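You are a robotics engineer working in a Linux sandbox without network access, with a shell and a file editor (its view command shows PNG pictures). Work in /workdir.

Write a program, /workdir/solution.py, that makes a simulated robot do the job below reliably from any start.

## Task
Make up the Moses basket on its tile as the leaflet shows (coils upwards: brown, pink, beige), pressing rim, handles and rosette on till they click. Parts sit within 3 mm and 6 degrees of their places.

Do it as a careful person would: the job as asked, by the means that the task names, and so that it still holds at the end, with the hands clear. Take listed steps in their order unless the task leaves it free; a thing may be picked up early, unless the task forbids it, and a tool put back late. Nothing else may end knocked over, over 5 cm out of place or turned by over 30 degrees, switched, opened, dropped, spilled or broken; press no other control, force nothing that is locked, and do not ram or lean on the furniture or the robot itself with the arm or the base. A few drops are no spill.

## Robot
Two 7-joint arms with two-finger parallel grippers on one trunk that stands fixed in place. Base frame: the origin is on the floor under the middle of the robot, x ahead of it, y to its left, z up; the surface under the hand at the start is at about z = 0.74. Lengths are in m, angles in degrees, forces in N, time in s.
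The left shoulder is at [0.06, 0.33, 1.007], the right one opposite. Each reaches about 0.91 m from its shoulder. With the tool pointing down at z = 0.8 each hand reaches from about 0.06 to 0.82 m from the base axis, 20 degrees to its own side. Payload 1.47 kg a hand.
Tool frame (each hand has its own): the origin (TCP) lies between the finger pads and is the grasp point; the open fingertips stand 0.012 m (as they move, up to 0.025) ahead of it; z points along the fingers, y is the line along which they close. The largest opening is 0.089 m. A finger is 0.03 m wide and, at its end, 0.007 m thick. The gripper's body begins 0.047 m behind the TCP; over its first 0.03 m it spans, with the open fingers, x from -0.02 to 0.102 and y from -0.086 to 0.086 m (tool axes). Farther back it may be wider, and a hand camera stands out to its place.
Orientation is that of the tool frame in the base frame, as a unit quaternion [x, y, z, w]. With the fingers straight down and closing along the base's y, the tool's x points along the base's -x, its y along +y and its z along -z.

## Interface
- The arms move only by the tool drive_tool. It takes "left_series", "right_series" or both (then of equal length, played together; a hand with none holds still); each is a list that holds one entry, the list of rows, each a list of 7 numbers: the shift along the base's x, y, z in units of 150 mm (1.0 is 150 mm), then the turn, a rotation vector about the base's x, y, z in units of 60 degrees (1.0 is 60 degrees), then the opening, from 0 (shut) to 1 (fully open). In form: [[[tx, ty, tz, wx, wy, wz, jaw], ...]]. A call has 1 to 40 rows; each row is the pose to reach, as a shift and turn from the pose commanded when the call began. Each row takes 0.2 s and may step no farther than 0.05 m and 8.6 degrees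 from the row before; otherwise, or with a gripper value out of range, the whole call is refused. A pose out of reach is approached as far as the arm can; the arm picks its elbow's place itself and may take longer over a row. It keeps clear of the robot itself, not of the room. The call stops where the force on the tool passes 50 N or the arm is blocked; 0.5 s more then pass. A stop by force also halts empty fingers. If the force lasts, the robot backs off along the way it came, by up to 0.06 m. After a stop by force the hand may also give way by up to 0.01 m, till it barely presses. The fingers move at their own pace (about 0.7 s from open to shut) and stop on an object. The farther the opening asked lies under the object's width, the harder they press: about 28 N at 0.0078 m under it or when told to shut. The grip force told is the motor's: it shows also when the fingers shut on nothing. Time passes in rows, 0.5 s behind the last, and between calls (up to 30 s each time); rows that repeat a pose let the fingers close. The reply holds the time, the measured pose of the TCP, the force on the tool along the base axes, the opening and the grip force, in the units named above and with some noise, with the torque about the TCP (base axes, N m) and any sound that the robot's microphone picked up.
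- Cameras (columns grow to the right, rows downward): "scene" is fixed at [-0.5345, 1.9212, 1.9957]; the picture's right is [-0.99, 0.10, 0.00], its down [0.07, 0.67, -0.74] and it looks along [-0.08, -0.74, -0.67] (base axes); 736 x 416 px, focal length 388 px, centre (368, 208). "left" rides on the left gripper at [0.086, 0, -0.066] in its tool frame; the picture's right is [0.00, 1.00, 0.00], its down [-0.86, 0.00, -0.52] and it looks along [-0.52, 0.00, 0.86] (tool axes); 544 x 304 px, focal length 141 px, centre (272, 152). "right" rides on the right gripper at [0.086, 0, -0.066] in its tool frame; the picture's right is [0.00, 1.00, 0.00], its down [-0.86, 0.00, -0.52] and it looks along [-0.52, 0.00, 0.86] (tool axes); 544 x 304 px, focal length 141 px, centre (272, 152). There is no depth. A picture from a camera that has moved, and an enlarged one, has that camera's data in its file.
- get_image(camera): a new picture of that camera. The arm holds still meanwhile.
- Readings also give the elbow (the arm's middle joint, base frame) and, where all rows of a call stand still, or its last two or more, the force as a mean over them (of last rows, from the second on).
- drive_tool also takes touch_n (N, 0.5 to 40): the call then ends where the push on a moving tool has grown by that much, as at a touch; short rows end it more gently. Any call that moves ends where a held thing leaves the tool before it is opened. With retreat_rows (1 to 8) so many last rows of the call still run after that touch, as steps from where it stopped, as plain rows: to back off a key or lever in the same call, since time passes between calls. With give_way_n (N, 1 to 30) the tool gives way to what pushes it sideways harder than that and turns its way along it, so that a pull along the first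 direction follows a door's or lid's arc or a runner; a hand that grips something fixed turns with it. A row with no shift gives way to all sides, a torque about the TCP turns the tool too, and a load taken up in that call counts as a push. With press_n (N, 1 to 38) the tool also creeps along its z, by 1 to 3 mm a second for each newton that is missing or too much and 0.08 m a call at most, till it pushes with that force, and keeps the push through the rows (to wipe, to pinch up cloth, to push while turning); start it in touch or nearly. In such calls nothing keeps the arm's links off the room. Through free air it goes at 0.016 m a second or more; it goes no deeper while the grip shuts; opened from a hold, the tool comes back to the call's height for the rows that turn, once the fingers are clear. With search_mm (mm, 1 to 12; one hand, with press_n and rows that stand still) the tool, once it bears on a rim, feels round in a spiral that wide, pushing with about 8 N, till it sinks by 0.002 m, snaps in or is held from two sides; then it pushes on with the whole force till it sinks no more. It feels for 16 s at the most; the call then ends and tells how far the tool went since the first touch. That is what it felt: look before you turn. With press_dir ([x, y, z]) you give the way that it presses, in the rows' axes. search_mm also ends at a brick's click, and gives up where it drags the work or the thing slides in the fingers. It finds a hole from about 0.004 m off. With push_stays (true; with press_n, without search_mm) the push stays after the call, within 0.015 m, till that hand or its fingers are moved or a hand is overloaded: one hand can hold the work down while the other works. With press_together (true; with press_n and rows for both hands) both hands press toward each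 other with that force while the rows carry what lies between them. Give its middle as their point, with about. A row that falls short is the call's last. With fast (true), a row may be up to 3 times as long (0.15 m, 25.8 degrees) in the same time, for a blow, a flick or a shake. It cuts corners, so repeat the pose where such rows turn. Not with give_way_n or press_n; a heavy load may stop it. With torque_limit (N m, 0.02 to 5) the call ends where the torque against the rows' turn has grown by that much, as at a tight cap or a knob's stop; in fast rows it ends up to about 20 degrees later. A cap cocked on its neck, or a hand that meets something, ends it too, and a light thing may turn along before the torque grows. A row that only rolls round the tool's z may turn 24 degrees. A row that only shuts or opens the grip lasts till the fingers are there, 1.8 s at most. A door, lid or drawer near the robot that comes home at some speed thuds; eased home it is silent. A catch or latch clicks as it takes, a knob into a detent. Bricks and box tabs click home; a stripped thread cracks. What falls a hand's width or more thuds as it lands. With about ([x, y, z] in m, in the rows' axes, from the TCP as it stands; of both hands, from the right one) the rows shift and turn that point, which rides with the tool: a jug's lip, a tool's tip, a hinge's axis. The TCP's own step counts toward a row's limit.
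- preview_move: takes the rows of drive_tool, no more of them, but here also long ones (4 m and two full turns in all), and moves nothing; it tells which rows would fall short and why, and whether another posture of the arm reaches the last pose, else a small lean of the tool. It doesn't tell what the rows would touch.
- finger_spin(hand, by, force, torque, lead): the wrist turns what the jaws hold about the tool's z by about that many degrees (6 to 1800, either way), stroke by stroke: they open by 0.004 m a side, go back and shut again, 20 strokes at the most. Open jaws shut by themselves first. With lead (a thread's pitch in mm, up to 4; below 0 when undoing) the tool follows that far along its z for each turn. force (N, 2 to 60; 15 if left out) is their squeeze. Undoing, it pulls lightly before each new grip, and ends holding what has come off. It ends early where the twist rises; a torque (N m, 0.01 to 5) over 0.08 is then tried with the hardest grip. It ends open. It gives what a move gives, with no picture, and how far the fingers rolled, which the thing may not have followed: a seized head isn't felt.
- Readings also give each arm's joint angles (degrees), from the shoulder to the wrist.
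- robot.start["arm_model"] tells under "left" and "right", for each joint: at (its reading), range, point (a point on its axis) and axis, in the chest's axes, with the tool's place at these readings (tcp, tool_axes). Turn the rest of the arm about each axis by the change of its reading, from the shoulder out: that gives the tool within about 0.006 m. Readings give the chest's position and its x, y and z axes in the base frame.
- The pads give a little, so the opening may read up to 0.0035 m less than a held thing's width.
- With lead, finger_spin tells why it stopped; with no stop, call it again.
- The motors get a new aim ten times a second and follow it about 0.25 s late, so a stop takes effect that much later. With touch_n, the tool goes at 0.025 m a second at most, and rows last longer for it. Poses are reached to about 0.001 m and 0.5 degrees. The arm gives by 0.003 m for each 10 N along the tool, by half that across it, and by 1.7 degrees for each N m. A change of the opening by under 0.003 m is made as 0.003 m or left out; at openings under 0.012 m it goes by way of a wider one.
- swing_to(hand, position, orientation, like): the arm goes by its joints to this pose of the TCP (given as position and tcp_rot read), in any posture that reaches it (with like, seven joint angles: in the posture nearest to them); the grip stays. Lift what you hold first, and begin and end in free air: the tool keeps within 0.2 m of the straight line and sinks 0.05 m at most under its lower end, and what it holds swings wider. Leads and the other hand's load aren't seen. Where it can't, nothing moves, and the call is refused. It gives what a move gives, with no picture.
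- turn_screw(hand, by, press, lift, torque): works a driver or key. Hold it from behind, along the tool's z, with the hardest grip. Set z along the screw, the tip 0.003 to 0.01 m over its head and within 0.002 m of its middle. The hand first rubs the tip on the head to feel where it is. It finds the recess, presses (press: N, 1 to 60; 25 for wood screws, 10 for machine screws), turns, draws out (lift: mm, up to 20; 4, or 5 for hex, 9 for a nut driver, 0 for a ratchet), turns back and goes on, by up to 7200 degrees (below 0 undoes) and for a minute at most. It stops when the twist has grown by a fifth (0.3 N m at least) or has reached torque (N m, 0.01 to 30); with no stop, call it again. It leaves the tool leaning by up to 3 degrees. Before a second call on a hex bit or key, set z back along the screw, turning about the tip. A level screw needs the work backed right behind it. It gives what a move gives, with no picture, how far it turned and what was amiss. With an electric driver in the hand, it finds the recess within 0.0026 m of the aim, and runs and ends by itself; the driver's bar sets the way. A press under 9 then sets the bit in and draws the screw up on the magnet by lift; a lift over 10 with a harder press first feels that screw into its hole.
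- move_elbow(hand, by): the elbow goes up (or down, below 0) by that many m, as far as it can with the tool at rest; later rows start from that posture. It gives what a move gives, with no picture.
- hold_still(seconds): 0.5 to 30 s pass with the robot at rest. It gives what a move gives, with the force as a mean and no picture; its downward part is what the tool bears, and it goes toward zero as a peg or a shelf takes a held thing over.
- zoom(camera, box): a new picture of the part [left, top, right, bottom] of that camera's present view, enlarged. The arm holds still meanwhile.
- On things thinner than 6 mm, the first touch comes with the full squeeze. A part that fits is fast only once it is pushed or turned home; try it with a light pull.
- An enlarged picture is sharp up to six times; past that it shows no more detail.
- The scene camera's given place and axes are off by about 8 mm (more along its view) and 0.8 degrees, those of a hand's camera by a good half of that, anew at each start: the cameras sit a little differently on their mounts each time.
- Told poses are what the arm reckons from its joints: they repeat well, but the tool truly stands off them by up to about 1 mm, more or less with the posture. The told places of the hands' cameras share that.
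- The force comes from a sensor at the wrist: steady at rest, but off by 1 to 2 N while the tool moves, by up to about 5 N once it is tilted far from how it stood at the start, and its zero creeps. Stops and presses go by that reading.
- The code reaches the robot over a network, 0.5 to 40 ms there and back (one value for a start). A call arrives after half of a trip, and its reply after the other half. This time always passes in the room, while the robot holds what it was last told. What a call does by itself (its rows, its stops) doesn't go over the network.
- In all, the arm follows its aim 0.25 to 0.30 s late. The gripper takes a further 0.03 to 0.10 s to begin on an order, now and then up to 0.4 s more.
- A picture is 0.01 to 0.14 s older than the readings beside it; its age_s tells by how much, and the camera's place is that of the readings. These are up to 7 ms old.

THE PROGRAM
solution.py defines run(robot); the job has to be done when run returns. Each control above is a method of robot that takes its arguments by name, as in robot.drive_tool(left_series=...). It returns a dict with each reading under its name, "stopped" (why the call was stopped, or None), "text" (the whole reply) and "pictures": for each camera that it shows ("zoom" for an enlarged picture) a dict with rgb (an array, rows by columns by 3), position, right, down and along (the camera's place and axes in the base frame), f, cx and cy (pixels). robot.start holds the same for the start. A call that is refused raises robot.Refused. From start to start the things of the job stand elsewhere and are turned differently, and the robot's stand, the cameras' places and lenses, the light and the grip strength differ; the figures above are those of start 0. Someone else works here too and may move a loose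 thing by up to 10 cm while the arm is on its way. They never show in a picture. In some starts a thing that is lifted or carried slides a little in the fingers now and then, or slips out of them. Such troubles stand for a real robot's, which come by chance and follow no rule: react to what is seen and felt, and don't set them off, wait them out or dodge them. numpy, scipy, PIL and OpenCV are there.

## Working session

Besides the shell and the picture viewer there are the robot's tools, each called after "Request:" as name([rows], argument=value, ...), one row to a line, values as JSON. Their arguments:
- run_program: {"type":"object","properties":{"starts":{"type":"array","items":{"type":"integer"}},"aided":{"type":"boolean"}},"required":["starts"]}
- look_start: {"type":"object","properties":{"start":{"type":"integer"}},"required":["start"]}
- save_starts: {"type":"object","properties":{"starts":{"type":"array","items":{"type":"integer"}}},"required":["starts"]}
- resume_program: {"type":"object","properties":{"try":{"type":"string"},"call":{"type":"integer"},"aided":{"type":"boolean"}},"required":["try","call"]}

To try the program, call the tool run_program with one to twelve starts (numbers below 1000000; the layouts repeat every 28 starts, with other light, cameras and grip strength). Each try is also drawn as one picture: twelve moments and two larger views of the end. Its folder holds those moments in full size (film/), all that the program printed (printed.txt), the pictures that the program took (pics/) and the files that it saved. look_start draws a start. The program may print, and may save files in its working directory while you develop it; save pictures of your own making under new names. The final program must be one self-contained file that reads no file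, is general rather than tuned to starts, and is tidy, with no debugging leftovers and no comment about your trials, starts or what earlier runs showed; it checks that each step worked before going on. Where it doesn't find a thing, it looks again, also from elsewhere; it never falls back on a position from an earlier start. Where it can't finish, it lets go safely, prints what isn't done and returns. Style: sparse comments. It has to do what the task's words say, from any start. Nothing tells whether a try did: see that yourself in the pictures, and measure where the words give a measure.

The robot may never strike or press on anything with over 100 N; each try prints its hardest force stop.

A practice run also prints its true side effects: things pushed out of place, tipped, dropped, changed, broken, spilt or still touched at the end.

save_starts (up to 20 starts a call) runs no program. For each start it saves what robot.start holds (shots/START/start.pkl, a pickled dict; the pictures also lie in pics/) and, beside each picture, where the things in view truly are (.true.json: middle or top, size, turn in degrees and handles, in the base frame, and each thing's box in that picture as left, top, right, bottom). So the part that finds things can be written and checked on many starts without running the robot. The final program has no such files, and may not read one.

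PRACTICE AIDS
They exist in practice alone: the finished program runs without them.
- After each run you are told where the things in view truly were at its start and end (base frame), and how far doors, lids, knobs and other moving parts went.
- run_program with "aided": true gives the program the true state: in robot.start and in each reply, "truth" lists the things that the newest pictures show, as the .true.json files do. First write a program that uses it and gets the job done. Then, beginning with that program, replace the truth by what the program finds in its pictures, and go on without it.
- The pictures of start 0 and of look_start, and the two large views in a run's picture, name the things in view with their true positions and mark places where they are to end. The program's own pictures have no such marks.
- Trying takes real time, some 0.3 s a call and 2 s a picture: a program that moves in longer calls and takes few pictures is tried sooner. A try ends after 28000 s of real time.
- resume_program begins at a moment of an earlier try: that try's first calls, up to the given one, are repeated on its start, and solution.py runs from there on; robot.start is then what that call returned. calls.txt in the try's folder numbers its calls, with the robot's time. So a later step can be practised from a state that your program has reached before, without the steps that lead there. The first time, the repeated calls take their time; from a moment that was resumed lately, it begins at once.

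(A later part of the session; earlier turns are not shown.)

```bash
cd /workdir; cat src/d_vision.py src/e_parts.py
```

```text
# ---------------------------------------------------------------- pictures and outlines

class Picture:
    """A hand camera's picture with the camera's corrected place."""

    def __init__(self, data, fix, opening, cast):
        self.rgb = np.asarray(data['rgb']).astype(np.float32)
        self.f, self.centre = data['f'], np.array([data['cx'], data['cy']]) - 0.5
        self.told = shift(*data['position'])
        axes = np.array([data['right'], data['down'], data['along']]).T
        self.told[:3, :3] = Rotation.from_matrix(axes).as_matrix()
        self.tool = self.told @ inv(MOUNT)
        self.camera = self.told @ fix
        self.opening = opening
        self.size = np.array(self.rgb.shape[1::-1])
        self.cast = colour_cast(self.rgb, cast)

    def pixels(self, local):
        return self.centre + self.f * local[..., :2] / np.maximum(local[..., 2:], 0.01)

    def project(self, points):
        return self.pixels(apply(inv(self.camera), points))

    def inside(self, uv, margin=0.0):
        return ((uv >= margin) & (uv <= self.size - 1 - margin)).all(-1)

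    def ground(self, z):
        """The corners of the box on a level plane that the picture covers."""
        uv = box_corners((0, 0, 1), (*self.size, 1))[:, :2]
        rays = np.c_[(uv - self.centre) / self.f, np.ones(len(uv))] @ self.camera[:3, :3].T
        ways = rays[:, :2] / np.maximum(-rays[:, 2:], 0.1) * (self.camera[2, 3] - z)
        xy = self.camera[:2, 3] + np.clip(ways, -0.4, 0.4)
        return xy.min(0), xy.max(0)

    def sample(self, uv, image=None):
        return cv2.remap(self.rgb if image is None else image, uv.astype(np.float32), None,
                         cv2.INTER_LINEAR, borderMode=cv2.BORDER_REPLICATE)

    def finger_mask(self):
        mask = np.zeros(self.rgb.shape[:2], np.uint8)
        if self.opening is not None:
            for low, high in gripper_boxes(self.opening, self.opening, 1.2 * MM):
                uv = self.project(apply(self.tool, box_corners(low, high)))
                cv2.fillConvexPoly(mask, cv2.convexHull(np.round(uv).astype(np.int32)), 1)
        return mask


def tone(rgb, weight=0.35):
    """Log brightness (weighted) and the two log colour ratios."""
    r, g, b = np.moveaxis(np.log(rgb + 8.0), -1, 0)
    return np.stack([weight * (r + g + b) / 3, r - g, b - g], -1)


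def colour_cast(rgb, otherwise):
    """How the light and the camera tint a picture, judged by the green board."""
    shades = tone(cv2.blur(rgb, (5, 5))[::4, ::4], 0.0).reshape(-1, 3)
    green = shades[(shades[:, 1] < -0.09) & (shades[:, 2] < -0.06)]
    return np.median(green, 0) - (0, -0.19, -0.17) if len(green) > 0.08 * len(shades) else otherwise


def paint(size, polygons, depths, values):
    image = np.full(size[::-1], -1, np.int32)
    polygons = np.round(np.clip(polygons, -4000, 4000) * 8).astype(np.int32)
    for i in np.argsort(-depths):
        cv2.fillConvexPoly(image, polygons[i], int(values[i]), shift=3)
    return image


def outline(shape, pose, picture, others=(), spacing=1.0 * MM):
    """Points on a shape's visible outline: edge indices, shares along them and outward normals."""
    to_camera = inv(picture.camera)
    local = apply(to_camera @ pose, shape.points)
    uv = picture.pixels(local)
    e = shape.edges
    along = uv[e[:, 1]] - uv[e[:, 0]]
    length = np.linalg.norm(along, axis=1)
    normal = np.c_[along[:, 1], -along[:, 0]] / np.maximum(length, 1e-9)[:, None]
    middle = (uv[e[:, 0]] + uv[e[:, 1]]) / 2
    one, two = (np.sum(((uv[e[:, k]] + uv[e[:, k + 1]]) / 2 - middle) * normal, 1) for k in (2, 4))
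    folds = np.flatnonzero((one * two > 0) & (length > 1e-3))
    scale = picture.f / local[:, 2].mean()
    ends = np.cumsum(length[folds])
    steps = np.arange(0.5, ends[-1] / (spacing * scale)) * spacing * scale
    k = np.searchsorted(ends, steps)
    edge, share = folds[k], ((ends[k] - steps) / length[folds[k]])[:, None]
    normal = -normal[edge] * np.sign(one[edge])[:, None]
    point = local[e[edge, 0]] * (1 - share) + local[e[edge, 1]] * share
    where = picture.pixels(point)

    faces = np.vstack([local[shape.quads]] + [apply(to_camera @ T, s.points)[s.quads] for s, T in others])
    ids = paint(picture.size, picture.pixels(faces), faces[:, :, 2].mean(1), np.arange(len(faces)))
    outside = np.clip(np.round(where + 2.0 * normal).astype(int), 0, picture.size - 1)
    face = ids[outside[:, 1], outside[:, 0]]
    plane = np.cross(faces[face, 2] - faces[face, 0], faces[face, 3] - faces[face, 1])
    ray = np.c_[(outside - picture.centre) / picture.f, np.ones(len(face))]
    depth = np.sum(plane * faces[face].mean(1), 1) / (np.sum(plane * ray, 1) + 1e-15)
    depth = np.clip(depth, faces[face, :, 2].min(1), faces[face, :, 2].max(1))
    own = face < len(shape.quads)
    alike = own & (shape.colours[shape.quads[face * own, 0]] == shape.colours[e[edge, 0]])
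    keep = (face < 0) | ((depth > point[:, 2] + 0.5 * MM) & ~alike)
    keep &= picture.inside(where, 4) & (picture.finger_mask()[outside[:, 1], outside[:, 0]] == 0)
    return edge[keep], share[keep], normal[keep]


def find_edges(picture, where, normal, colours, reach, scale):
    """Searches along the normals for where each colour ends; gives offsets in px and strengths."""
    width = int(np.clip(round(0.8 * MM * scale), 2, 5))
    n = int(np.ceil(reach * scale)) + width + 1
    s = np.arange(-n, n + 1, dtype=float)
    tangent = normal[:, ::-1] * [1, -1]
    lines = where[:, None] + s[None, :, None] * normal[:, None]
    rgb = np.mean([picture.sample(lines + t * 0.3 * MM * scale * tangent[:, None])
                   for t in (-2, -1, 0, 1, 2)], 0)
    total = np.cumsum(np.pad(rgb, ((0, 0), (1, 0), (0, 0))), 1)
    means = (total[:, width:] - total[:, :-width]) / width
    inner, outer = means[:, :-width - 1], means[:, width + 1:]
    s = s[width:-width]
    score = np.zeros(inner.shape[:2])
    for colour in set(colours):
        mine = colours == colour
        weight = 0.6 if colour in ('wood', 'white') else 0.3
        own = np.median(tone(inner[mine, 0 if colour in ('marble', 'green') else len(s) // 2 - 1], weight), 0)
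        apart = [np.linalg.norm(tone(side[mine], weight) - own, axis=-1) for side in (outer, inner)]
        score[mine] = np.minimum(apart[0], 0.6) - np.minimum(apart[1], 0.6)
    best = np.argmax(score * np.exp(-0.5 * (s / (reach * scale)) ** 2), 1)
    rows = np.arange(len(best))
    contrast = inner[rows, best] - outer[rows, best]
    slope = -np.gradient(np.einsum('nsc,nc->ns', rgb, contrast), axis=1)[:, width:-width]
    slope = np.maximum(slope, 0) ** 2 + 1e-6
    offset = s[best]
    for _ in range(3):
        w = slope * np.exp(-0.5 * ((s - offset[:, None]) / (0.6 * width)) ** 2)
        offset = (w * s).sum(1) / w.sum(1)
    return offset, score[rows, best]


def match(shape, pose, picture, reach, others=(), only=None):
    """Outline points of a shape and where the picture shows them."""
    edge, share, normal = outline(shape, pose, picture, others, min(1.0 * MM, shape.radius / 30))
    colours = shape.colours[shape.edges[edge, 0]]
    if only is not None:
        edge, share, normal, colours = (a[np.isin(colours, only)] for a in (edge, share, normal, colours))
    if len(edge) < 8:
        return None
    ends = shape.edges[edge, :2]
    points = shape.points[ends[:, 0]] * (1 - share) + shape.points[ends[:, 1]] * share
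    where = picture.project(apply(pose, points))
    scale = picture.f / apply(inv(picture.camera) @ pose, shape.middle)[2]
    offset, strength = find_edges(picture, where, normal, colours, reach, scale)
    return dict(picture=picture, points=points, normal=normal, scale=scale, ends=ends, share=share,
                seen=where + offset[:, None] * normal, weight=np.clip((strength - 0.03) / 0.15, 0, 1))


def misfit(m, pixels):
    """Distances in mm between matched outline points and their edges."""
    return np.sum((pixels - m['seen']) * m['normal'], 1) / m['scale'] / MM


def adjust(v, place, matches, reach, noise):
    """Robust steps on the unknowns v, each expected within about 1 of 0; place(v) is the shape's pose.

    Blur may swell or shrink the whole outline a little. Gives v and the share of the outline that lies on an edge.
    """
    if not matches:
        return v, 0.0

    def errors(v):
        T = place(v[1:])
        return 0.1 * v[0] + np.concatenate([misfit(m, m['picture'].project(apply(T, m['points']))) for m in matches])

    v, weight = np.r_[0.0, v], np.concatenate([m['weight'] for m in matches])
    for _ in range(4):
        r = errors(v)
        J = np.stack([(errors(v + d) - r) / 1e-3 for d in 1e-3 * np.eye(len(v))], 1)
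        w = weight / (1 + (r / (0.35 * reach)) ** 2) ** 2 / (noise * reach) ** 2
        v = v - np.linalg.solve(J.T @ (J * w[:, None]) + np.eye(len(v)), J.T @ (w * r) + v)
    adjust.bias = 0.1 * v[0]
    return v[1:], float(np.mean((np.abs(errors(v)) < max(0.5, 0.6 * reach)) & (weight > 0.2)))


def fit(shape, pose, pictures, slack, reaches=(3, 2, 1.2, 0.8, 0.8), others=(), only=None, axes=np.eye(4)):
    """Refines a pose on outlines. slack: its expected error along (mm) and about (degrees) some axes."""
    slack = np.r_[np.array(slack[:3]) * MM, np.radians(slack[3:])]
    middle = shift(*(apply(pose, shape.middle) - axes[:3, 3])) @ axes

    def place(v):
        return middle @ twist(v * slack) @ inv(middle) @ pose

    v, quality = np.zeros(6), 0.0
    for reach in reaches:
        matches = [match(shape, place(v), p, reach * MM, others, only) for p in pictures]
        v, quality = adjust(v, place, [m for m in matches if m], reach, 0.6)
    return place(v), quality


# ---------------------------------------------------------------- the kit, as on the leaflet

class Part:
    """seat: its place on the tile (x points to the foot end); period: the turn that leaves it alike;
    entry: how far above its seat it meets the pins or the lining."""

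    def __init__(self, name, shape, colour, seat, period=180, lying=np.eye(4), click=False):
        self.name, self.shape, self.colour, self.period, self.click = name, shape, colour, period, click
        self.seat = shift(*np.array(seat) * MM)
        self.lying = lying @ shift(*-shape.middle)
        self.bedding = name in ('mattress', 'quilt', 'pillow')
        guide = 5.0 if shape is LINING else LINING_TOP if seat[2] < RIM_TOP else PIN_TOP
        self.entry = (guide - seat[2]) * MM
        self.pose = None
        self.placed = False

    def alike(self, pose):
        return [pose @ turn('z', yaw) for yaw in range(0, 360, self.period)]

    def nearest(self, pose, to):
        return min(self.alike(pose), key=lambda T: gap(T, to)[1])


LINING_TOP, RIM_TOP, PIN_TOP = 39.5, 39.6, 45.7
RIM_PINS = [(x, side * y) for x, y in ((-27.0, 23.4), (-10.0, 26.05), (10.0, 26.05)) for side in (1, -1)]
RIM_PINS.append((49.3, 0.0))

TILE = Shape(slab(75, 55, 10, 'marble'), *[pin((x, 0), 0, 2.0, 5.0, 1.2, 1.5, 'brass') for x in (-22, 22)])
BOARD = Shape(slab(390, 160, 9, 'green'))
LINING = Shape(oval([(0, 0, 0), (46.4, 24.3, 0), (47.4, 25.3, 1), (47.4, 25.3, 4.5), (46.4, 24.3, 5.5),
                     (44, 22, 5.5), (44, 22, 21), (44, 22, 37), (42.6, 20.6, 39.3), (41.2, 19.2, 39.3),
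                     (41, 19, 21), (41, 19, 5), (0, 0, 5)], 'brown', 2.4))
RIM = Shape(ring(53.07, 29.66, 44.8, 22.8, 7.2, 2.4, 0.3, 'brown'), *[pin(at, 7.2) for at in RIM_PINS])
HOOD = Shape(bead((0, 23.35)), bead((0, -23.35)), canopy(23.64, 9.06, 23.12, 24.57, 0.87, -12.31, 2.07))
HANDLE = Shape(bead((10, 0)), bead((-10, 0)), arch(9.85, 9.0, 14.63, 25.78, 1.79))
ROSETTE = Shape(turned([(0, 0), (6, 0), (6, 6), (6.1, 9), (4, 10.2), (2, 11.3), (0, 11.5)], 'blue'))


def coil(a, b, colour):
    return Shape(ring(a, b, 44.8, 22.8, 8.1, 2.4, 0.3, colour))


def kit():
    return [
        Part('lining', LINING, 'brown', (0, 0, 0)),
        Part('brown coil', coil(48.87, 26.81, 'brown'), 'brown', (0, 0, 4.9)),
        Part('pink coil', coil(50.2, 27.72, 'pink'), 'pink', (0, 0, 13.9)),
        Part('beige coil', coil(51.36, 28.53, 'beige'), 'beige', (0, 0, 22.9)),
        Part('rim', RIM, 'brown', (0, 0, 32.05), 360, click=True),
        Part('mattress', Shape(cushion(40, 18, 18.6, 2.44, 2.2, 'white')), 'white', (0, 0, 5)),
        Part('quilt', Shape(cushion(22.85, 16.38, 8.7, 3.68, 2, 'gingham')), 'gingham', (9.3, 0, 23.6)),
        Part('pillow', Shape(cushion(7.92, 12.3, 10, 3.9, 2.5, 'white')), 'white', (-26.7, 0, 23.6)),
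        Part('hood', HOOD, 'ribbed', (-27, 0, RIM_TOP), 360, turn('y', -4)),
        Part('first handle', HANDLE, 'twine', (0, 26.05, RIM_TOP), 180, turn('x', 97), True),
        Part('second handle', HANDLE, 'twine', (0, -26.05, RIM_TOP), 180, turn('x', 97), True),
        Part('rosette', ROSETTE, 'blue', (49.3, 0, RIM_TOP), 30, click=True)]


class Bench:
    """The table, the board and the tile that the parts lie on."""

    def __init__(self, board, tile=None):
        self.board, self.tile = board, tile
        self.table = board[2, 3] + BOARD.low[2]

    def height(self, points):
        z = np.full(points.shape[:-1], self.table)
        for shape, pose in ((BOARD, self.board), (TILE, self.tile)):
            if pose is not None:
                z[(np.abs(apply(inv(pose), points)[..., :2]) < shape.high[:2]).all(-1)] = pose[2, 3]
        return z

    def edges(self):
        """Points along the upper edges of the board and the tile."""
        s = np.linspace(0, 1, 200)[:, None, None]
        rounds = [apply(pose, shape.points[2:16:4]) for shape, pose in ((BOARD, self.board), (TILE, self.tile))]
        return np.vstack([(c + s * (np.roll(c, 1, 0) - c)).reshape(-1, 3) for c in rounds])

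    def before_leaflet(self, points):
        """How far points are in front of the leaflet, which leans back behind the board."""
        local = apply(inv(self.board), points)
        return BOARD.high[1] + 0.012 + 0.6 * np.maximum(local[..., 2], 0) - local[..., 1]

    def holds(self, xy):
        """Which places are on or near the board, where parts may lie."""
        local = apply(inv(self.board), np.c_[xy, np.zeros(len(xy))])
        return (np.abs(local[:, 0]) < BOARD.high[0] + 0.15) & (np.abs(local[:, 1] + 0.12) < BOARD.high[1] + 0.12)

    def rest(self, part, xy, yaw):
        """How a part lies there: flat, or leaning on an edge."""
        T = turn('z', yaw) @ part.lying
        points, at = apply(T, part.shape.points[::1 + len(part.shape.points) // 300]), np.r_[xy, 0.0]
        leans = np.eye(3)[None]
        if np.ptp(self.height(points + at)) > 0:
            axes = np.vstack([self.board[:3, :2].T, -self.board[:3, :2].T])
            leans = Rotation.from_rotvec(np.outer(np.radians(np.arange(0, 42, 1.5)), axes)
                                         .reshape(-1, 3)).as_matrix()
        points = points @ leans.transpose(0, 2, 1) + at
        heights = (self.height(points) - points[..., 2]).max(1)
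        best = np.argmin(heights)
        pose = shift(*xy, heights[best])
        pose[:3, :3] = leans[best]
        return pose @ T


# ---------------------------------------------------------------- finding parts by colour and silhouette

UNSEEN = (0.25, 0.4)


def ramp(values, low, high):
    return np.clip((values - low) / (high - low), 0, 1)


def evidence(picture, colour):
    """How much each pixel looks like a colour, and how little like the ground round such a part."""
    shade = tone(cv2.GaussianBlur(picture.rgb, (0, 0), 1.0), 1.0) - picture.cast
    light, red, blue = np.moveaxis(shade, -1, 0)
    pink = ramp(red + 0.55 * blue, 0.07, 0.15)
    green = ramp(-red, 0.02, 0.11)
    warmth = red - blue + 0.3 * (np.log(140) - light)
    warm = ramp(warmth, 0.22, 0.38) * (1 - pink) * (1 - green)
    like = {'green': green * ramp(-blue, 0.03, 0.09),
            'blue': ramp(blue - red, 0.04, 0.14) * ramp(blue, -0.08, -0.02),
            'pink': ramp(red + 0.55 * blue, 0.1, 0.3),
            'gingham': pink,
            'ribbed': np.minimum(pink + 0.8 * warm, 1),
            'white': (1 - green) * (1 - pink) * (1 - ramp(warmth, 0.3, 0.45)),
            'beige': warm * (1 - 0.5 * ramp(warmth, 0.6, 0.8)),
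            'brown': warm * ramp(warmth, 0.25, 0.6),
            'twine': warm}[colour]
    both = np.stack([like, 1 - green if colour == 'white' else like], -1)
    return np.where(picture.finger_mask()[..., None], UNSEEN, both).astype(np.float32)


def on_plane(picture, points, z):
    """Where the rays to some points meet a level plane."""
    eye = picture.camera[:3, 3]
    return eye[:2] + (points[:, :2] - eye[:2]) * (eye[2] - z) / (eye[2] - points[:, 2:])


def plan_view(picture, image, centre, half, z, cell):
    """Evidence as maps of a level plane, indexed [x, y], and the place of their first cell."""
    x, y = (c + cell * np.arange(-int(h / cell), int(h / cell) + 1) for c, h in zip(centre, half))
    uv = picture.project(np.stack(np.broadcast_arrays(x[:, None], y[None], z), -1))
    maps = np.where(picture.inside(uv)[..., None], picture.sample(uv, image), UNSEEN)
    return maps.astype(np.float32), np.array([x[0], y[0]])


def stencil(xy, cell):
    """Weights for a silhouette and, negative, for a band round it, and the place of their first cell."""
    corner = xy.min(0) - 6 * cell
    cells = np.round((xy - corner) / cell).astype(int)
    inside = np.zeros(cells.max(0) + 7, np.uint8)
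    inside[cells[:, 0], cells[:, 1]] = 1
    away = cv2.distanceTransform(1 - inside, cv2.DIST_L2, 3) * cell
    band = (away > 1.1 * MM) & (away < 5 * MM)
    return np.stack([inside / inside.sum(), band / -band.sum()], -1).astype(np.float32), corner


def middle_of(part, pose):
    return apply(pose, part.shape.middle)


def spot(part, picture, bench, count=3):
    """The likeliest poses of a part in a picture, as (score, pose), best first."""
    image, shape = evidence(picture, part.colour), part.shape
    z = bench.board[2, 3] + apply(part.lying, shape.points)[:, 2].max()
    low, high = picture.ground(z)
    cell = (2 if shape.radius > 0.03 else 1.5) * MM
    maps, corner = plan_view(picture, image, (low + high) / 2, (high - low) / 2 + shape.radius + 0.015, z, cell)
    yaws = np.arange(0, {HANDLE: 360, RIM: 180, ROSETTE: 1}.get(shape, part.period), 15)
    best = np.zeros(maps.shape[:2], np.float32)
    for yaw in yaws:
        weights, start = stencil(apply(turn('z', yaw) @ part.lying, shape.cloud)[:, :2], cell)
        scores = cv2.matchTemplate(maps, weights, cv2.TM_CCORR)
        i, j = np.round(-start / cell).astype(int)
        window = best[i:i + scores.shape[0], j:j + scores.shape[1]]
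        np.maximum(window, scores, out=window)
    peaks = np.argwhere((best == ndimage.maximum_filter(best, int(0.8 * shape.radius / cell))) & (best > 0.2))
    peaks = corner + cell * peaks[np.argsort(-best[peaks[:, 0], peaks[:, 1]])]
    found = []
    for xy in peaks[bench.holds(peaks)][:count]:
        maps, first = plan_view(picture, image, xy, (shape.radius + 0.07,) * 2, z, MM)

        def slide(xy, yaw, reach):
            weights, start = stencil(on_plane(picture, apply(bench.rest(part, xy, yaw), shape.cloud), z), MM)
            low = np.round((start - first) / MM).astype(int) - reach
            high = low + weights.shape[:2] + 2 * reach
            if min(low) < 0 or (high > maps.shape[:2]).any():
                return 0.0, xy, yaw
            scores = cv2.matchTemplate(maps[low[0]:high[0], low[1]:high[1]], weights, cv2.TM_CCORR)
            _, score, _, at = cv2.minMaxLoc(scores)
            return score, xy + first + (low + at[::-1]) * MM - start, yaw

        score, at, yaw = max((slide(xy, yaw, 14) for yaw in yaws), key=lambda r: r[0])
        for step in (6, 2):
            score, at, yaw = max((slide(at, yaw + d, 5) for d in (0, -step, step)), key=lambda r: r[0])
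        found.append((score, bench.rest(part, at, yaw)))
    return sorted(found, key=lambda r: -r[0])


def pin_score(rim, pictures):
    """How light the pictures are at the tips of the rim's pins that tell its two ends apart."""
    tips = apply(rim, [(x * MM, y * MM, 0.0117) for x, y in RIM_PINS if abs(x) > 20])
    return sum(np.log(p.sample(p.project(tips)[None], cv2.blur(p.rgb, (3, 3))) + 8).sum() for p in pictures)


def footprint(shape, pose):
    return cv2.convexHull((apply(pose, shape.points)[:, :2] / MM).astype(np.float32))


def overlap(one, two):
    return cv2.intersectConvexConvex(one, two)[0] > 0.25 * min(cv2.contourArea(one), cv2.contourArea(two))


def sort_out(parts, pictures, bench, taken):
    """Gives each part the pose that explains the pictures best, no two on the same spot."""
    seen, choices = {}, [(0.0, [], list(taken))]
    for part in parts:
        if part.shape not in seen:
            found = sorted((r for p in pictures for r in spot(part, p, bench)), key=lambda r: -r[0])
            seen[part.shape] = [(score, T, footprint(part.shape, T)) for score, T in found[:10] if score > 0.3]
        grown = [(total, poses + [None], spots) for total, poses, spots in choices]
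        grown += [(total + score, poses + [T], spots + [area])
                  for total, poses, spots in choices for score, T, area in seen[part.shape]
                  if not any(overlap(area, other) for other in spots)]
        choices = sorted(grown, key=lambda c: -c[0])[:150]
    return choices[0][1]


def leftovers(pictures, bench, known):
    """Points on whatever else stands on the board, such as its spare pins."""
    cell, z, views = 2 * MM, bench.board[2, 3] + 2 * MM, []
    for picture in pictures:
        image = evidence(picture, 'twine')
        maps, corner = plan_view(picture, image, bench.board[:2, 3], (0.2, 0.43), z, cell)
        views.append(np.where(maps[..., 0] == maps[..., 1], maps[..., 0], np.inf))
    warm = np.min(views, 0)
    xy = corner + cell * np.argwhere(np.isfinite(warm) & (warm > 0.15))
    points = np.c_[xy, np.full(len(xy), z + 4 * MM)]
    keep = (np.abs(apply(inv(bench.board), points)[:, :2]) < BOARD.high[:2] - 8 * MM).all(1)
    for area in known:
        keep &= [cv2.pointPolygonTest(area, tuple(p / MM), True) < -12 for p in xy]
    return points[keep]


def find_board(pictures, z):
    """The pose of the green board, its y axis pointing away from the robot."""
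    cell, green = 3 * MM, 0.0
    for picture in pictures:
        maps, corner = plan_view(picture, evidence(picture, 'green'), (0.6, 0.0), (0.4, 0.8), z, cell)
        green = np.maximum(green, maps[..., 0])
    labels, count = ndimage.label(ndimage.binary_opening(green > 0.6, iterations=2))
    if count:
        cells = np.argwhere(labels == 1 + np.argmax(np.bincount(labels.ravel())[1:]))
        centre, size, angle = cv2.minAreaRect(cells.astype(np.float32))
        if np.allclose(np.sort(size)[::-1] * cell, 2 * BOARD.high[:2], atol=0.04):
            return level(*(corner + cell * np.array(centre)), z, wrap(angle + 90 * (size[0] > size[1]), 180) - 90)
    return None


def calibrate(pictures, tile, z_slack):
    """Finds how a camera sits on its mount, and the tile's pose, from views of the tile."""
    slack = np.r_[[6 * MM] * 3, np.radians([0.7] * 3), 0.02, 0.02, z_slack, np.radians([0.03, 0.03, 5])]

    def place(v):
        for picture in pictures:
            picture.camera = picture.told @ twist(v[:6] * slack[:6])
        return tile @ twist(v[6:] * slack[6:])

    v, quality = np.zeros(12), 0.0
    for reach in (14, 8, 4, 2, 1.2, 0.8, 0.8):
        only = ('marble', 'brass') if reach < 3 else ('marble',)
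        matches = [match(TILE, place(v), p, reach * MM, only=only) for p in pictures]
        v, quality = adjust(v, place, [m for m in matches if m], reach, 2.0)
    return twist(v[:6] * slack[:6]), place(v), quality
```

```bash
cd /workdir; cat src/f_hand.py src/g_grips.py src/h_plan.py
```

```text
# ---------------------------------------------------------------- one arm

GIVE = 0.7 * MM


def between(A, B, step=0.045, spin=0.0):
    """Poses from A to B in steps that a row allows, turning by spin degrees about the vertical on the way."""
    rest = rotvec(turn('z', -spin) @ B @ inv(A))
    way = B[:3, 3] - A[:3, 3]
    count = max(1, int(np.ceil(max(np.linalg.norm(way) / step,
                                   (abs(spin) + np.degrees(np.linalg.norm(rest))) / 8.0))))
    poses = []
    for s in np.arange(1, count + 1) / count:
        T = turn('z', s * spin) @ twist(np.r_[0, 0, 0, s * rest]) @ A
        T[:3, 3] = A[:3, 3] + s * way
        poses.append(T)
    return poses


def camera_view(point, yaw, pitch, distance, aside=0.0):
    """Tool pose whose camera sees a point from this distance, aside degrees towards the fingers."""
    tool = down(yaw, pitch)
    ray = tool @ MOUNT @ turn('x', -aside)
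    return shift(*(np.asarray(point) - ray[:3, 3] - distance * ray[:3, 2])) @ tool


class Hand:
    """aim is the pose last commanded, pose the one last read; load is a held part and its pose in the tool."""

    def __init__(self, robot, side):
        self.robot, self.side = robot, side
        self.outward = 1 if side == 'left' else -1
        self.chain = Chain(robot.start['arm_model'][side], np.array(robot.start['chest position']))
        self.home = shift(0.3, 0.035 + 0.415 * self.outward, 1.08) @ down(180)
        self.fix, self.cast = np.eye(4), np.zeros(3)
        self.asked, self.load, self.snapped, self.slipped = WIDEST, None, False, False
        self.read(robot.start)
        self.aim = self.pose

    def read(self, reply):
        self.pose = shift(*reply[self.side + '_position'])
        self.pose[:3, :3] = Rotation.from_quat(reply[self.side + '_tcp_rot']).as_matrix()
        self.opening = reply[self.side + '_opening']
        self.squeeze = reply[self.side + '_grasp_force']
        self.force = np.array(reply[self.side + '_contact_force'])
        self.joints = np.radians(reply[self.side + '_joint angles'])
        self.snapped |= any(word in reply.get('text', '') for word in ('snap', 'click'))
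        self.slipped |= 'left the tool' in (reply.get('stopped') or '')
        self.reply = reply

    def reaches(self, *poses):
        return all(T[1, 3] * self.outward > 0.1 - 0.55 * T[0, 3] and self.chain.solve(T) is not None
                   for T in poses)

    def drive(self, poses, settle=2, **options):
        """Plays poses as rows; tells whether the hand got to the last one."""
        poses = list(poses) + list(poses[-1:]) * settle
        while poses:
            rows = []
            for T in poses[:40]:
                way, spin = T[:3, 3] - self.aim[:3, 3], np.degrees(rotvec(T @ inv(self.aim)))
                if np.linalg.norm(spin) > 165:
                    break
                rows.append([*(way / 0.15).tolist(), *(spin / 60).tolist(), float(self.asked / WIDEST)])
            self.read(self.robot.drive_tool(**{self.side + '_series': [rows]}, **options))
            self.aim, poses = poses[len(rows) - 1], poses[len(rows):]
            distance, angle = gap(self.aim, self.pose)
            if (self.reply['stopped'] or 'out of reach' in self.reply['text'] or angle > 5
                    or distance > 0.015 + GIVE * np.linalg.norm(self.force)):
                self.aim = self.pose
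                return False
        return True

    def line(self, target, step=0.045, **options):
        return self.drive(between(self.aim, target, step), **options)

    def creep(self, target, step=0.002):
        """Goes down to a pose, taking up on the way what the arm stands off sideways; gives that share."""
        self.line(lifted(target, 0.003), step)
        self.line(shift(*(target - self.pose)[:2, 3] * 0.7) @ target, step)
        return shift(*(self.aim - target)[:2, 3])

    def press(self):
        """Pushes straight down from a touch till something snaps. The arm bends outwards, which is taken up."""
        start, touch = self.aim, self.pose
        outwards = (start[:3, 3] - self.chain.shoulder) * (1, 1, 0)
        slant = UP + 0.33 * outwards / np.linalg.norm(outwards)
        for _ in range(20):
            step = 0.25 * MM * self.force * (1, 1, 0) - 2 * MM * slant
            if self.snapped or not self.line(shift(*step) @ self.aim, MM, settle=3) or self.force[2] > 41:
                break
            slid = self.pose[:3, 3] - touch[:3, 3]
            if np.linalg.norm(slid[:2]) > 0.003 or slid[2] < -0.008:
                break
        self.line(at_height(start, self.pose[2, 3]), 0.004, settle=3)

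    def rest(self, seconds=0.5):
        self.read(self.robot.hold_still(seconds=seconds))

    def spin_to(self, target):
        """The turn about the vertical that takes the wrist to a pose without meeting its end stop."""
        q = self.chain.solve(target, margin=3.0)
        if q is None:
            return None
        bearing = [np.arctan2(*(T[:3, 3] - self.chain.shoulder)[1::-1]) for T in (self.aim, target)]
        needed = np.degrees(bearing[1] - bearing[0] - self.chain.roll_sense * (q[6] - self.joints[6]))
        R = target @ inv(self.aim)
        return needed + wrap(np.degrees(np.arctan2(R[1, 0] - R[0, 1], R[0, 0] + R[1, 1])) - needed)

    def swing(self, target):
        """Goes by the joints into the elbow-up posture; for use in free air."""
        q = self.chain.solve(target, margin=3.0)
        if q is None:
            return False
        try:
            self.read(self.robot.swing_to(
                hand=self.side, position=target[:3, 3].tolist(), like=np.degrees(q).tolist(),
                orientation=Rotation.from_matrix(target[:3, :3]).as_quat().tolist()))
        except self.robot.Refused:
            return False
        arrived = gap(target, self.pose)[0] < 0.003 and not self.reply['stopped']
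        self.aim = target if arrived else self.pose
        return arrived

    def jaws(self, opening):
        self.asked = float(np.clip(opening, 0.0, WIDEST))
        self.drive([self.aim], settle=1)

    def look(self, point, span):
        """An enlarged picture that shows about span m round a point."""
        local = apply(inv(self.pose @ MOUNT @ self.fix), point)
        whole = self.robot.start['pictures'][self.side]
        size = np.array(whole['rgb'].shape[1::-1])
        half = size / 2 / np.clip(size[1] * local[2] / (whole['f'] * span), 1.0, 6.0)
        middle = np.array([whole['cx'], whole['cy']]) + whole['f'] * local[:2] / max(local[2], 0.01)
        middle = np.clip(middle, half, size - half)
        reply = self.robot.zoom(camera=self.side, box=np.r_[middle - half, middle + half].tolist())
        picture = Picture(reply['pictures']['zoom'], self.fix, self.opening, self.cast)
        self.cast = picture.cast
        return picture


# ---------------------------------------------------------------- grips

class Grip:
    """The tool's pose in a part's frame, the part's width there and the opening to come in with.

    Built in a frame, in mm: the pads meet at (x, y) and their lowest corner is at the height tips.
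    """

    def __init__(self, x, y, tips, width, yaw, pitch=0.0, spare=12.0, frame=np.eye(4)):
        self.width, self.wide, self.pitch = width * MM, min((width + spare) * MM, WIDEST), pitch
        slope = np.tan(np.radians(abs(pitch))) + 1e-9
        ahead = (min(30 / np.hypot(1, slope), 5 / slope) - 5 * slope) / 2
        side = 1 if pitch >= 0 else -1
        self.tool = (frame @ level(x * MM, y * MM, tips * MM, yaw) @ shift(-side * ahead * MM) @ down(0, pitch)
                     @ shift(-side * 0.015, 0, -fingertip(self.width)))


def fitting_grips(part):
    """Upright grips, the camera at the foot end, that leave the fingers clear of the basket."""
    shape = part.shape
    width, top = 2 * shape.high[1] / MM, shape.high[2] / MM
    if shape is ROSETTE:
        return [Grip(0, 0, 4.0, 12, 180)]
    if shape is HANDLE:
        return [Grip(0, 0, 10.8, 3.6, 180, spare=10)]
    if shape is HOOD:
        return [Grip(-4, 0, 2.0, width, 180)]
    if shape is LINING:
        return [Grip(0, 0, 18.0, 44, 180, spare=16)]
    if part.bedding:
        return [Grip(0, 0, top - 5.5, width, 180)]
    return [Grip(0, 0, 1.5, width, 180), Grip(0, 0, 3.0, width, 180, spare=7)]


def bead_grips(x, pitches, yaws):
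    """Grips across the beads of a handle that lies on either face; at yaw 0 its arch points away from the camera."""
    frames = [turn('z', face) @ turn('y', -90) @ turn('x', 90) for face in (0, 180)]
    return [Grip(x, 0, -3.0, 28.2, yaw, pitch, 8, frame) for pitch in pitches for yaw in yaws for frame in frames]


def moving_grips(part):
    """Any grip that will do to move a part to a better place, the simplest first."""
    shape = part.shape
    length, width, top = 2 * shape.high[0] / MM, 2 * shape.high[1] / MM, shape.high[2] / MM
    pitches = (0, 12, 22, 32, 42)
    if shape is HANDLE:
        return bead_grips(4.5, pitches + (-12, -22, -32), (0, 180))
    if shape is ROSETTE:
        holds = [(0, 0, 1.5, 12, yaw) for yaw in range(0, 180, 30)]
    elif shape is HOOD:
        holds = [(0, 0, 1.2, width, 0), (-11, 0, 6.0, 25, 90)]
    elif part.bedding:
        holds = [(0, 0, 1.5, width, 0), (0, 0, 1.5, length, 90)]
    else:
        a, b, tips, width = (42.5, 20.5, 22.0, 44) if shape is LINING else (
            (length / 2 + 44.8) / 2, (width / 2 + 22.8) / 2, 1.5, width)
        holds = [(0, 0, tips, width, 0)]
        for t in np.radians(np.arange(0, 360, 30)):
            c, s = np.cos(t), np.sin(t)
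            r = (abs(c) ** 2.4 + abs(s) ** 2.4) ** (-1 / 2.4)
            normal = np.arctan2(np.sign(s) * abs(s) ** 1.4 / b, np.sign(c) * abs(c) ** 1.4 / a)
            holds.append((a * r * c, b * r * s, tips, width / 2 - 19, np.degrees(normal) + 90))
    return [Grip(x, y, tips, size, yaw + flip, pitch)
            for group in (holds[:1], holds[1:]) for pitch in pitches
            for x, y, tips, size, yaw in group for flip in (0, 180)]


# ---------------------------------------------------------------- what is where, and what is free

VIEW = 0.09


def touches(tool, boxes, points):
    local = apply(inv(tool), points)
    local = local[(np.abs(local) < 0.12).all(1)]
    return any(((local > low) & (local < high)).all(1).any() for low, high in boxes)


class Scene:
    """The parts and the bench as last seen, and the moves that they leave room for."""

    def __init__(self, hands):
        self.hands, self.parts = hands, kit()
        self.bench, self.clutter = None, np.empty((0, 3))

    def bodies(self, but=None):
        """Shapes and poses of the parts that lie about or are built in."""
        held = [hand.load[0] for hand in self.hands if hand.load]
        return [(p.shape, p.pose) for p in self.parts if p.pose is not None and p is not but and p not in held]

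    def things(self, but=None):
        return np.vstack([apply(pose, shape.cloud[::7]) for shape, pose in self.bodies(but)] + [self.clutter])

    def fits(self, tool, shut, wide, things, room=3 * MM, under=0.4 * MM):
        """Whether the gripper has room there, beside things and above the bench."""
        boxes = gripper_boxes(shut, wide, under, True)
        corners = apply(tool, np.vstack([box_corners(*box) for box in boxes]))
        return ((corners[:, 2] > self.bench.height(corners)).all()
                and self.bench.before_leaflet(corners).min() > 6 * MM
                and not touches(tool, boxes, self.bench.edges())
                and not touches(tool, gripper_boxes(shut, wide, room, True), things))

    def can_grip(self, hand, pose, grip, things):
        tool = pose @ grip.tool
        return hand.reaches(tool, lifted(tool, VIEW)) and self.fits(tool, grip.width, grip.wide, things)

    def seat(self, part):
        """Where a part goes, judged from the one that it sits on."""
        lining, rim = self.parts[0], self.parts[4]
        base = rim if part.seat[2, 3] >= RIM_TOP * MM else lining
        if part is base or not base.placed:
            return self.bench.tile @ part.seat
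        return base.pose @ inv(base.seat) @ part.seat

    def fitters(self, part):
        tool = self.seat(part) @ fitting_grips(part)[0].tool
        return [hand for hand in self.hands if hand.reaches(tool, lifted(tool, VIEW))]

    def direct(self, part, pose, things):
        """A hand, a pose of the part and a grip with which it can be taken from there and fitted."""
        if part.shape is HANDLE:
            hands = [hand for hand in self.hands if set(self.fitters(part)) - {hand}][::-1]
            grips = bead_grips(-7.0, (0,), (0,))[:1]
        else:
            hands, grips = self.fitters(part), fitting_grips(part)
        for hand in hands:
            for grip in grips:
                for T in part.alike(pose):
                    if (T @ grip.tool)[2, 2] < -0.8 and self.can_grip(hand, T, grip, things):
                        return hand, T, grip
        return None

    def free_spots(self, part, near, things):
        """Flat places with room round them, as (x, y), the handiest first."""
        reach = part.shape.radius + 0.02
        xy = np.mgrid[0.36:0.74:0.02, -0.44:0.45:0.02].reshape(2, -1).T
        ring_ = reach * np.exp(1j * np.linspace(0, 2 * np.pi, 24))[:, None].view(float)
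        ground = self.bench.height(np.pad(xy[:, None] + ring_, ((0, 0), (0, 0), (0, 1))))
        on_board = np.abs(ground - self.bench.board[2, 3]).max(1) < MM
        on_table = np.abs(ground - self.bench.table).max(1) < MM
        good = (on_board | on_table) & self.bench.holds(xy) & (cKDTree(things[:, :2]).query(xy)[0] > reach)
        pale = part.colour in ('white', 'beige', 'twine')
        cost = (np.linalg.norm(xy - near, axis=1) + 0.7 * np.linalg.norm(xy - self.bench.tile[:2, 3], axis=1)
                + (0.6 if pale else 0.1) * on_table)
        return xy[good][np.argsort(cost[good])]

    def better_place(self, hand, part, held, wide, things):
        """Where a hand can lay down a part, held like that, so that it can be fitted from there."""
        for xy in self.free_spots(part, hand.pose[:2, 3] if hand.load else part.pose[:2, 3], things)[:150]:
            if not any(np.linalg.norm(xy - h.chain.shoulder[:2]) < 0.68 for h in self.takers(part)):
                continue
            bearing = np.degrees(np.arctan2(*(xy - hand.chain.shoulder[:2])[::-1]))
            poses = [T for yaw in range(0, min(part.period * 2, 360), 30)
                     for T in part.alike(self.bench.rest(part, xy, yaw)) if (T @ inv(held))[2, 2] < -0.6]
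            for T in sorted(poses, key=lambda T: abs(wrap(yaw_of(T @ inv(held)) - bearing))):
                tool = T @ inv(held)
                if (hand.reaches(tool, lifted(tool, VIEW)) and self.fits(tool, wide - 0.01, wide, things, under=0.0)
                        and all(self.direct(part, shift(*xy) @ turn('z', d) @ shift(*-xy) @ T, things)
                                for d in (0, 15, -15))):
                    return T
        return None

    def takers(self, part):
        fitters = self.fitters(part)
        return [hand for hand in self.hands if set(fitters) - {hand}] if part.shape is HANDLE else fitters

    def plan(self, part):
        """How to take a part: hand, the part's pose, grip, and whether it can be fitted in that grip."""
        things = self.things(part)
        way = self.direct(part, part.pose, things)
        if way:
            return *way, True
        hands = sorted(self.hands, key=lambda hand: np.linalg.norm(part.pose[:3, 3] - hand.chain.shoulder))
        for grip in moving_grips(part):
            for hand in hands:
                if ((part.pose @ grip.tool)[2, 2] < -0.6 and self.can_grip(hand, part.pose, grip, things)
                        and self.better_place(hand, part, inv(grip.tool), grip.wide, things) is not None):
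                    return hand, part.pose, grip, False
        return None

    def route(self, hand, target):
        """Poses that take a hand up, across and down to a target, no higher than need be."""
        start, things = hand.aim, self.things()
        spin = hand.spin_to(target)
        if spin is None:
            return None
        middle = (start[:3, 3] + target[:3, 3]) / 2 - hand.chain.shoulder
        via = hand.chain.shoulder + middle * min(1.0, 0.52 / np.linalg.norm(middle[:2]))
        lowest = min(start[2, 3], target[2, 3])
        for rise in (0.0, 0.015, 0.03, 0.05, 0.075, 0.1, 0.14, 0.2):
            A, B = (at_height(T, max(T[2, 3], lowest + rise)) for T in (start, target))
            C, D = (shift(*(np.r_[via[:2], max(A[2, 3], B[2, 3])] - T[:3, 3])) @ T for T in (A, B))
            for turning in (spin, spin - 360 * np.sign(spin)):
                for across in (between(A, B, 0.035, turning),
                               between(A, C, 0.035) + between(C, D, spin=turning) + between(D, B, 0.035)):
                    if self.passable(hand, [A] + across, things):
                        return between(start, A) + across + between(B, target, 0.03)
        return None

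    def passable(self, hand, poses, things):
        tree = cKDTree(things) if hand.load and len(things) else None
        shut, wide = sorted((hand.opening, hand.opening if hand.load else hand.asked))
        for A, B in zip(poses, poses[1:]):
            for T in between(A, B, 0.012):
                if not self.fits(T, shut, wide, things, 5 * MM, 4 * MM):
                    return False
                if hand.load:
                    points = apply(T @ hand.load[1], hand.load[0].shape.cloud[::9])
                    if (points[:, 2] - self.bench.height(points)).min() < 4 * MM or (
                            tree and tree.query(points, distance_upper_bound=4 * MM)[0].min() < 1):
                        return False
        roll = hand.joints[6]
        for T in poses:
            q = hand.chain.solve(T, margin=2.0)
            if q is None or abs(q[6] - roll) > 2.0:
                return False
            roll = q[6]
        return True
```

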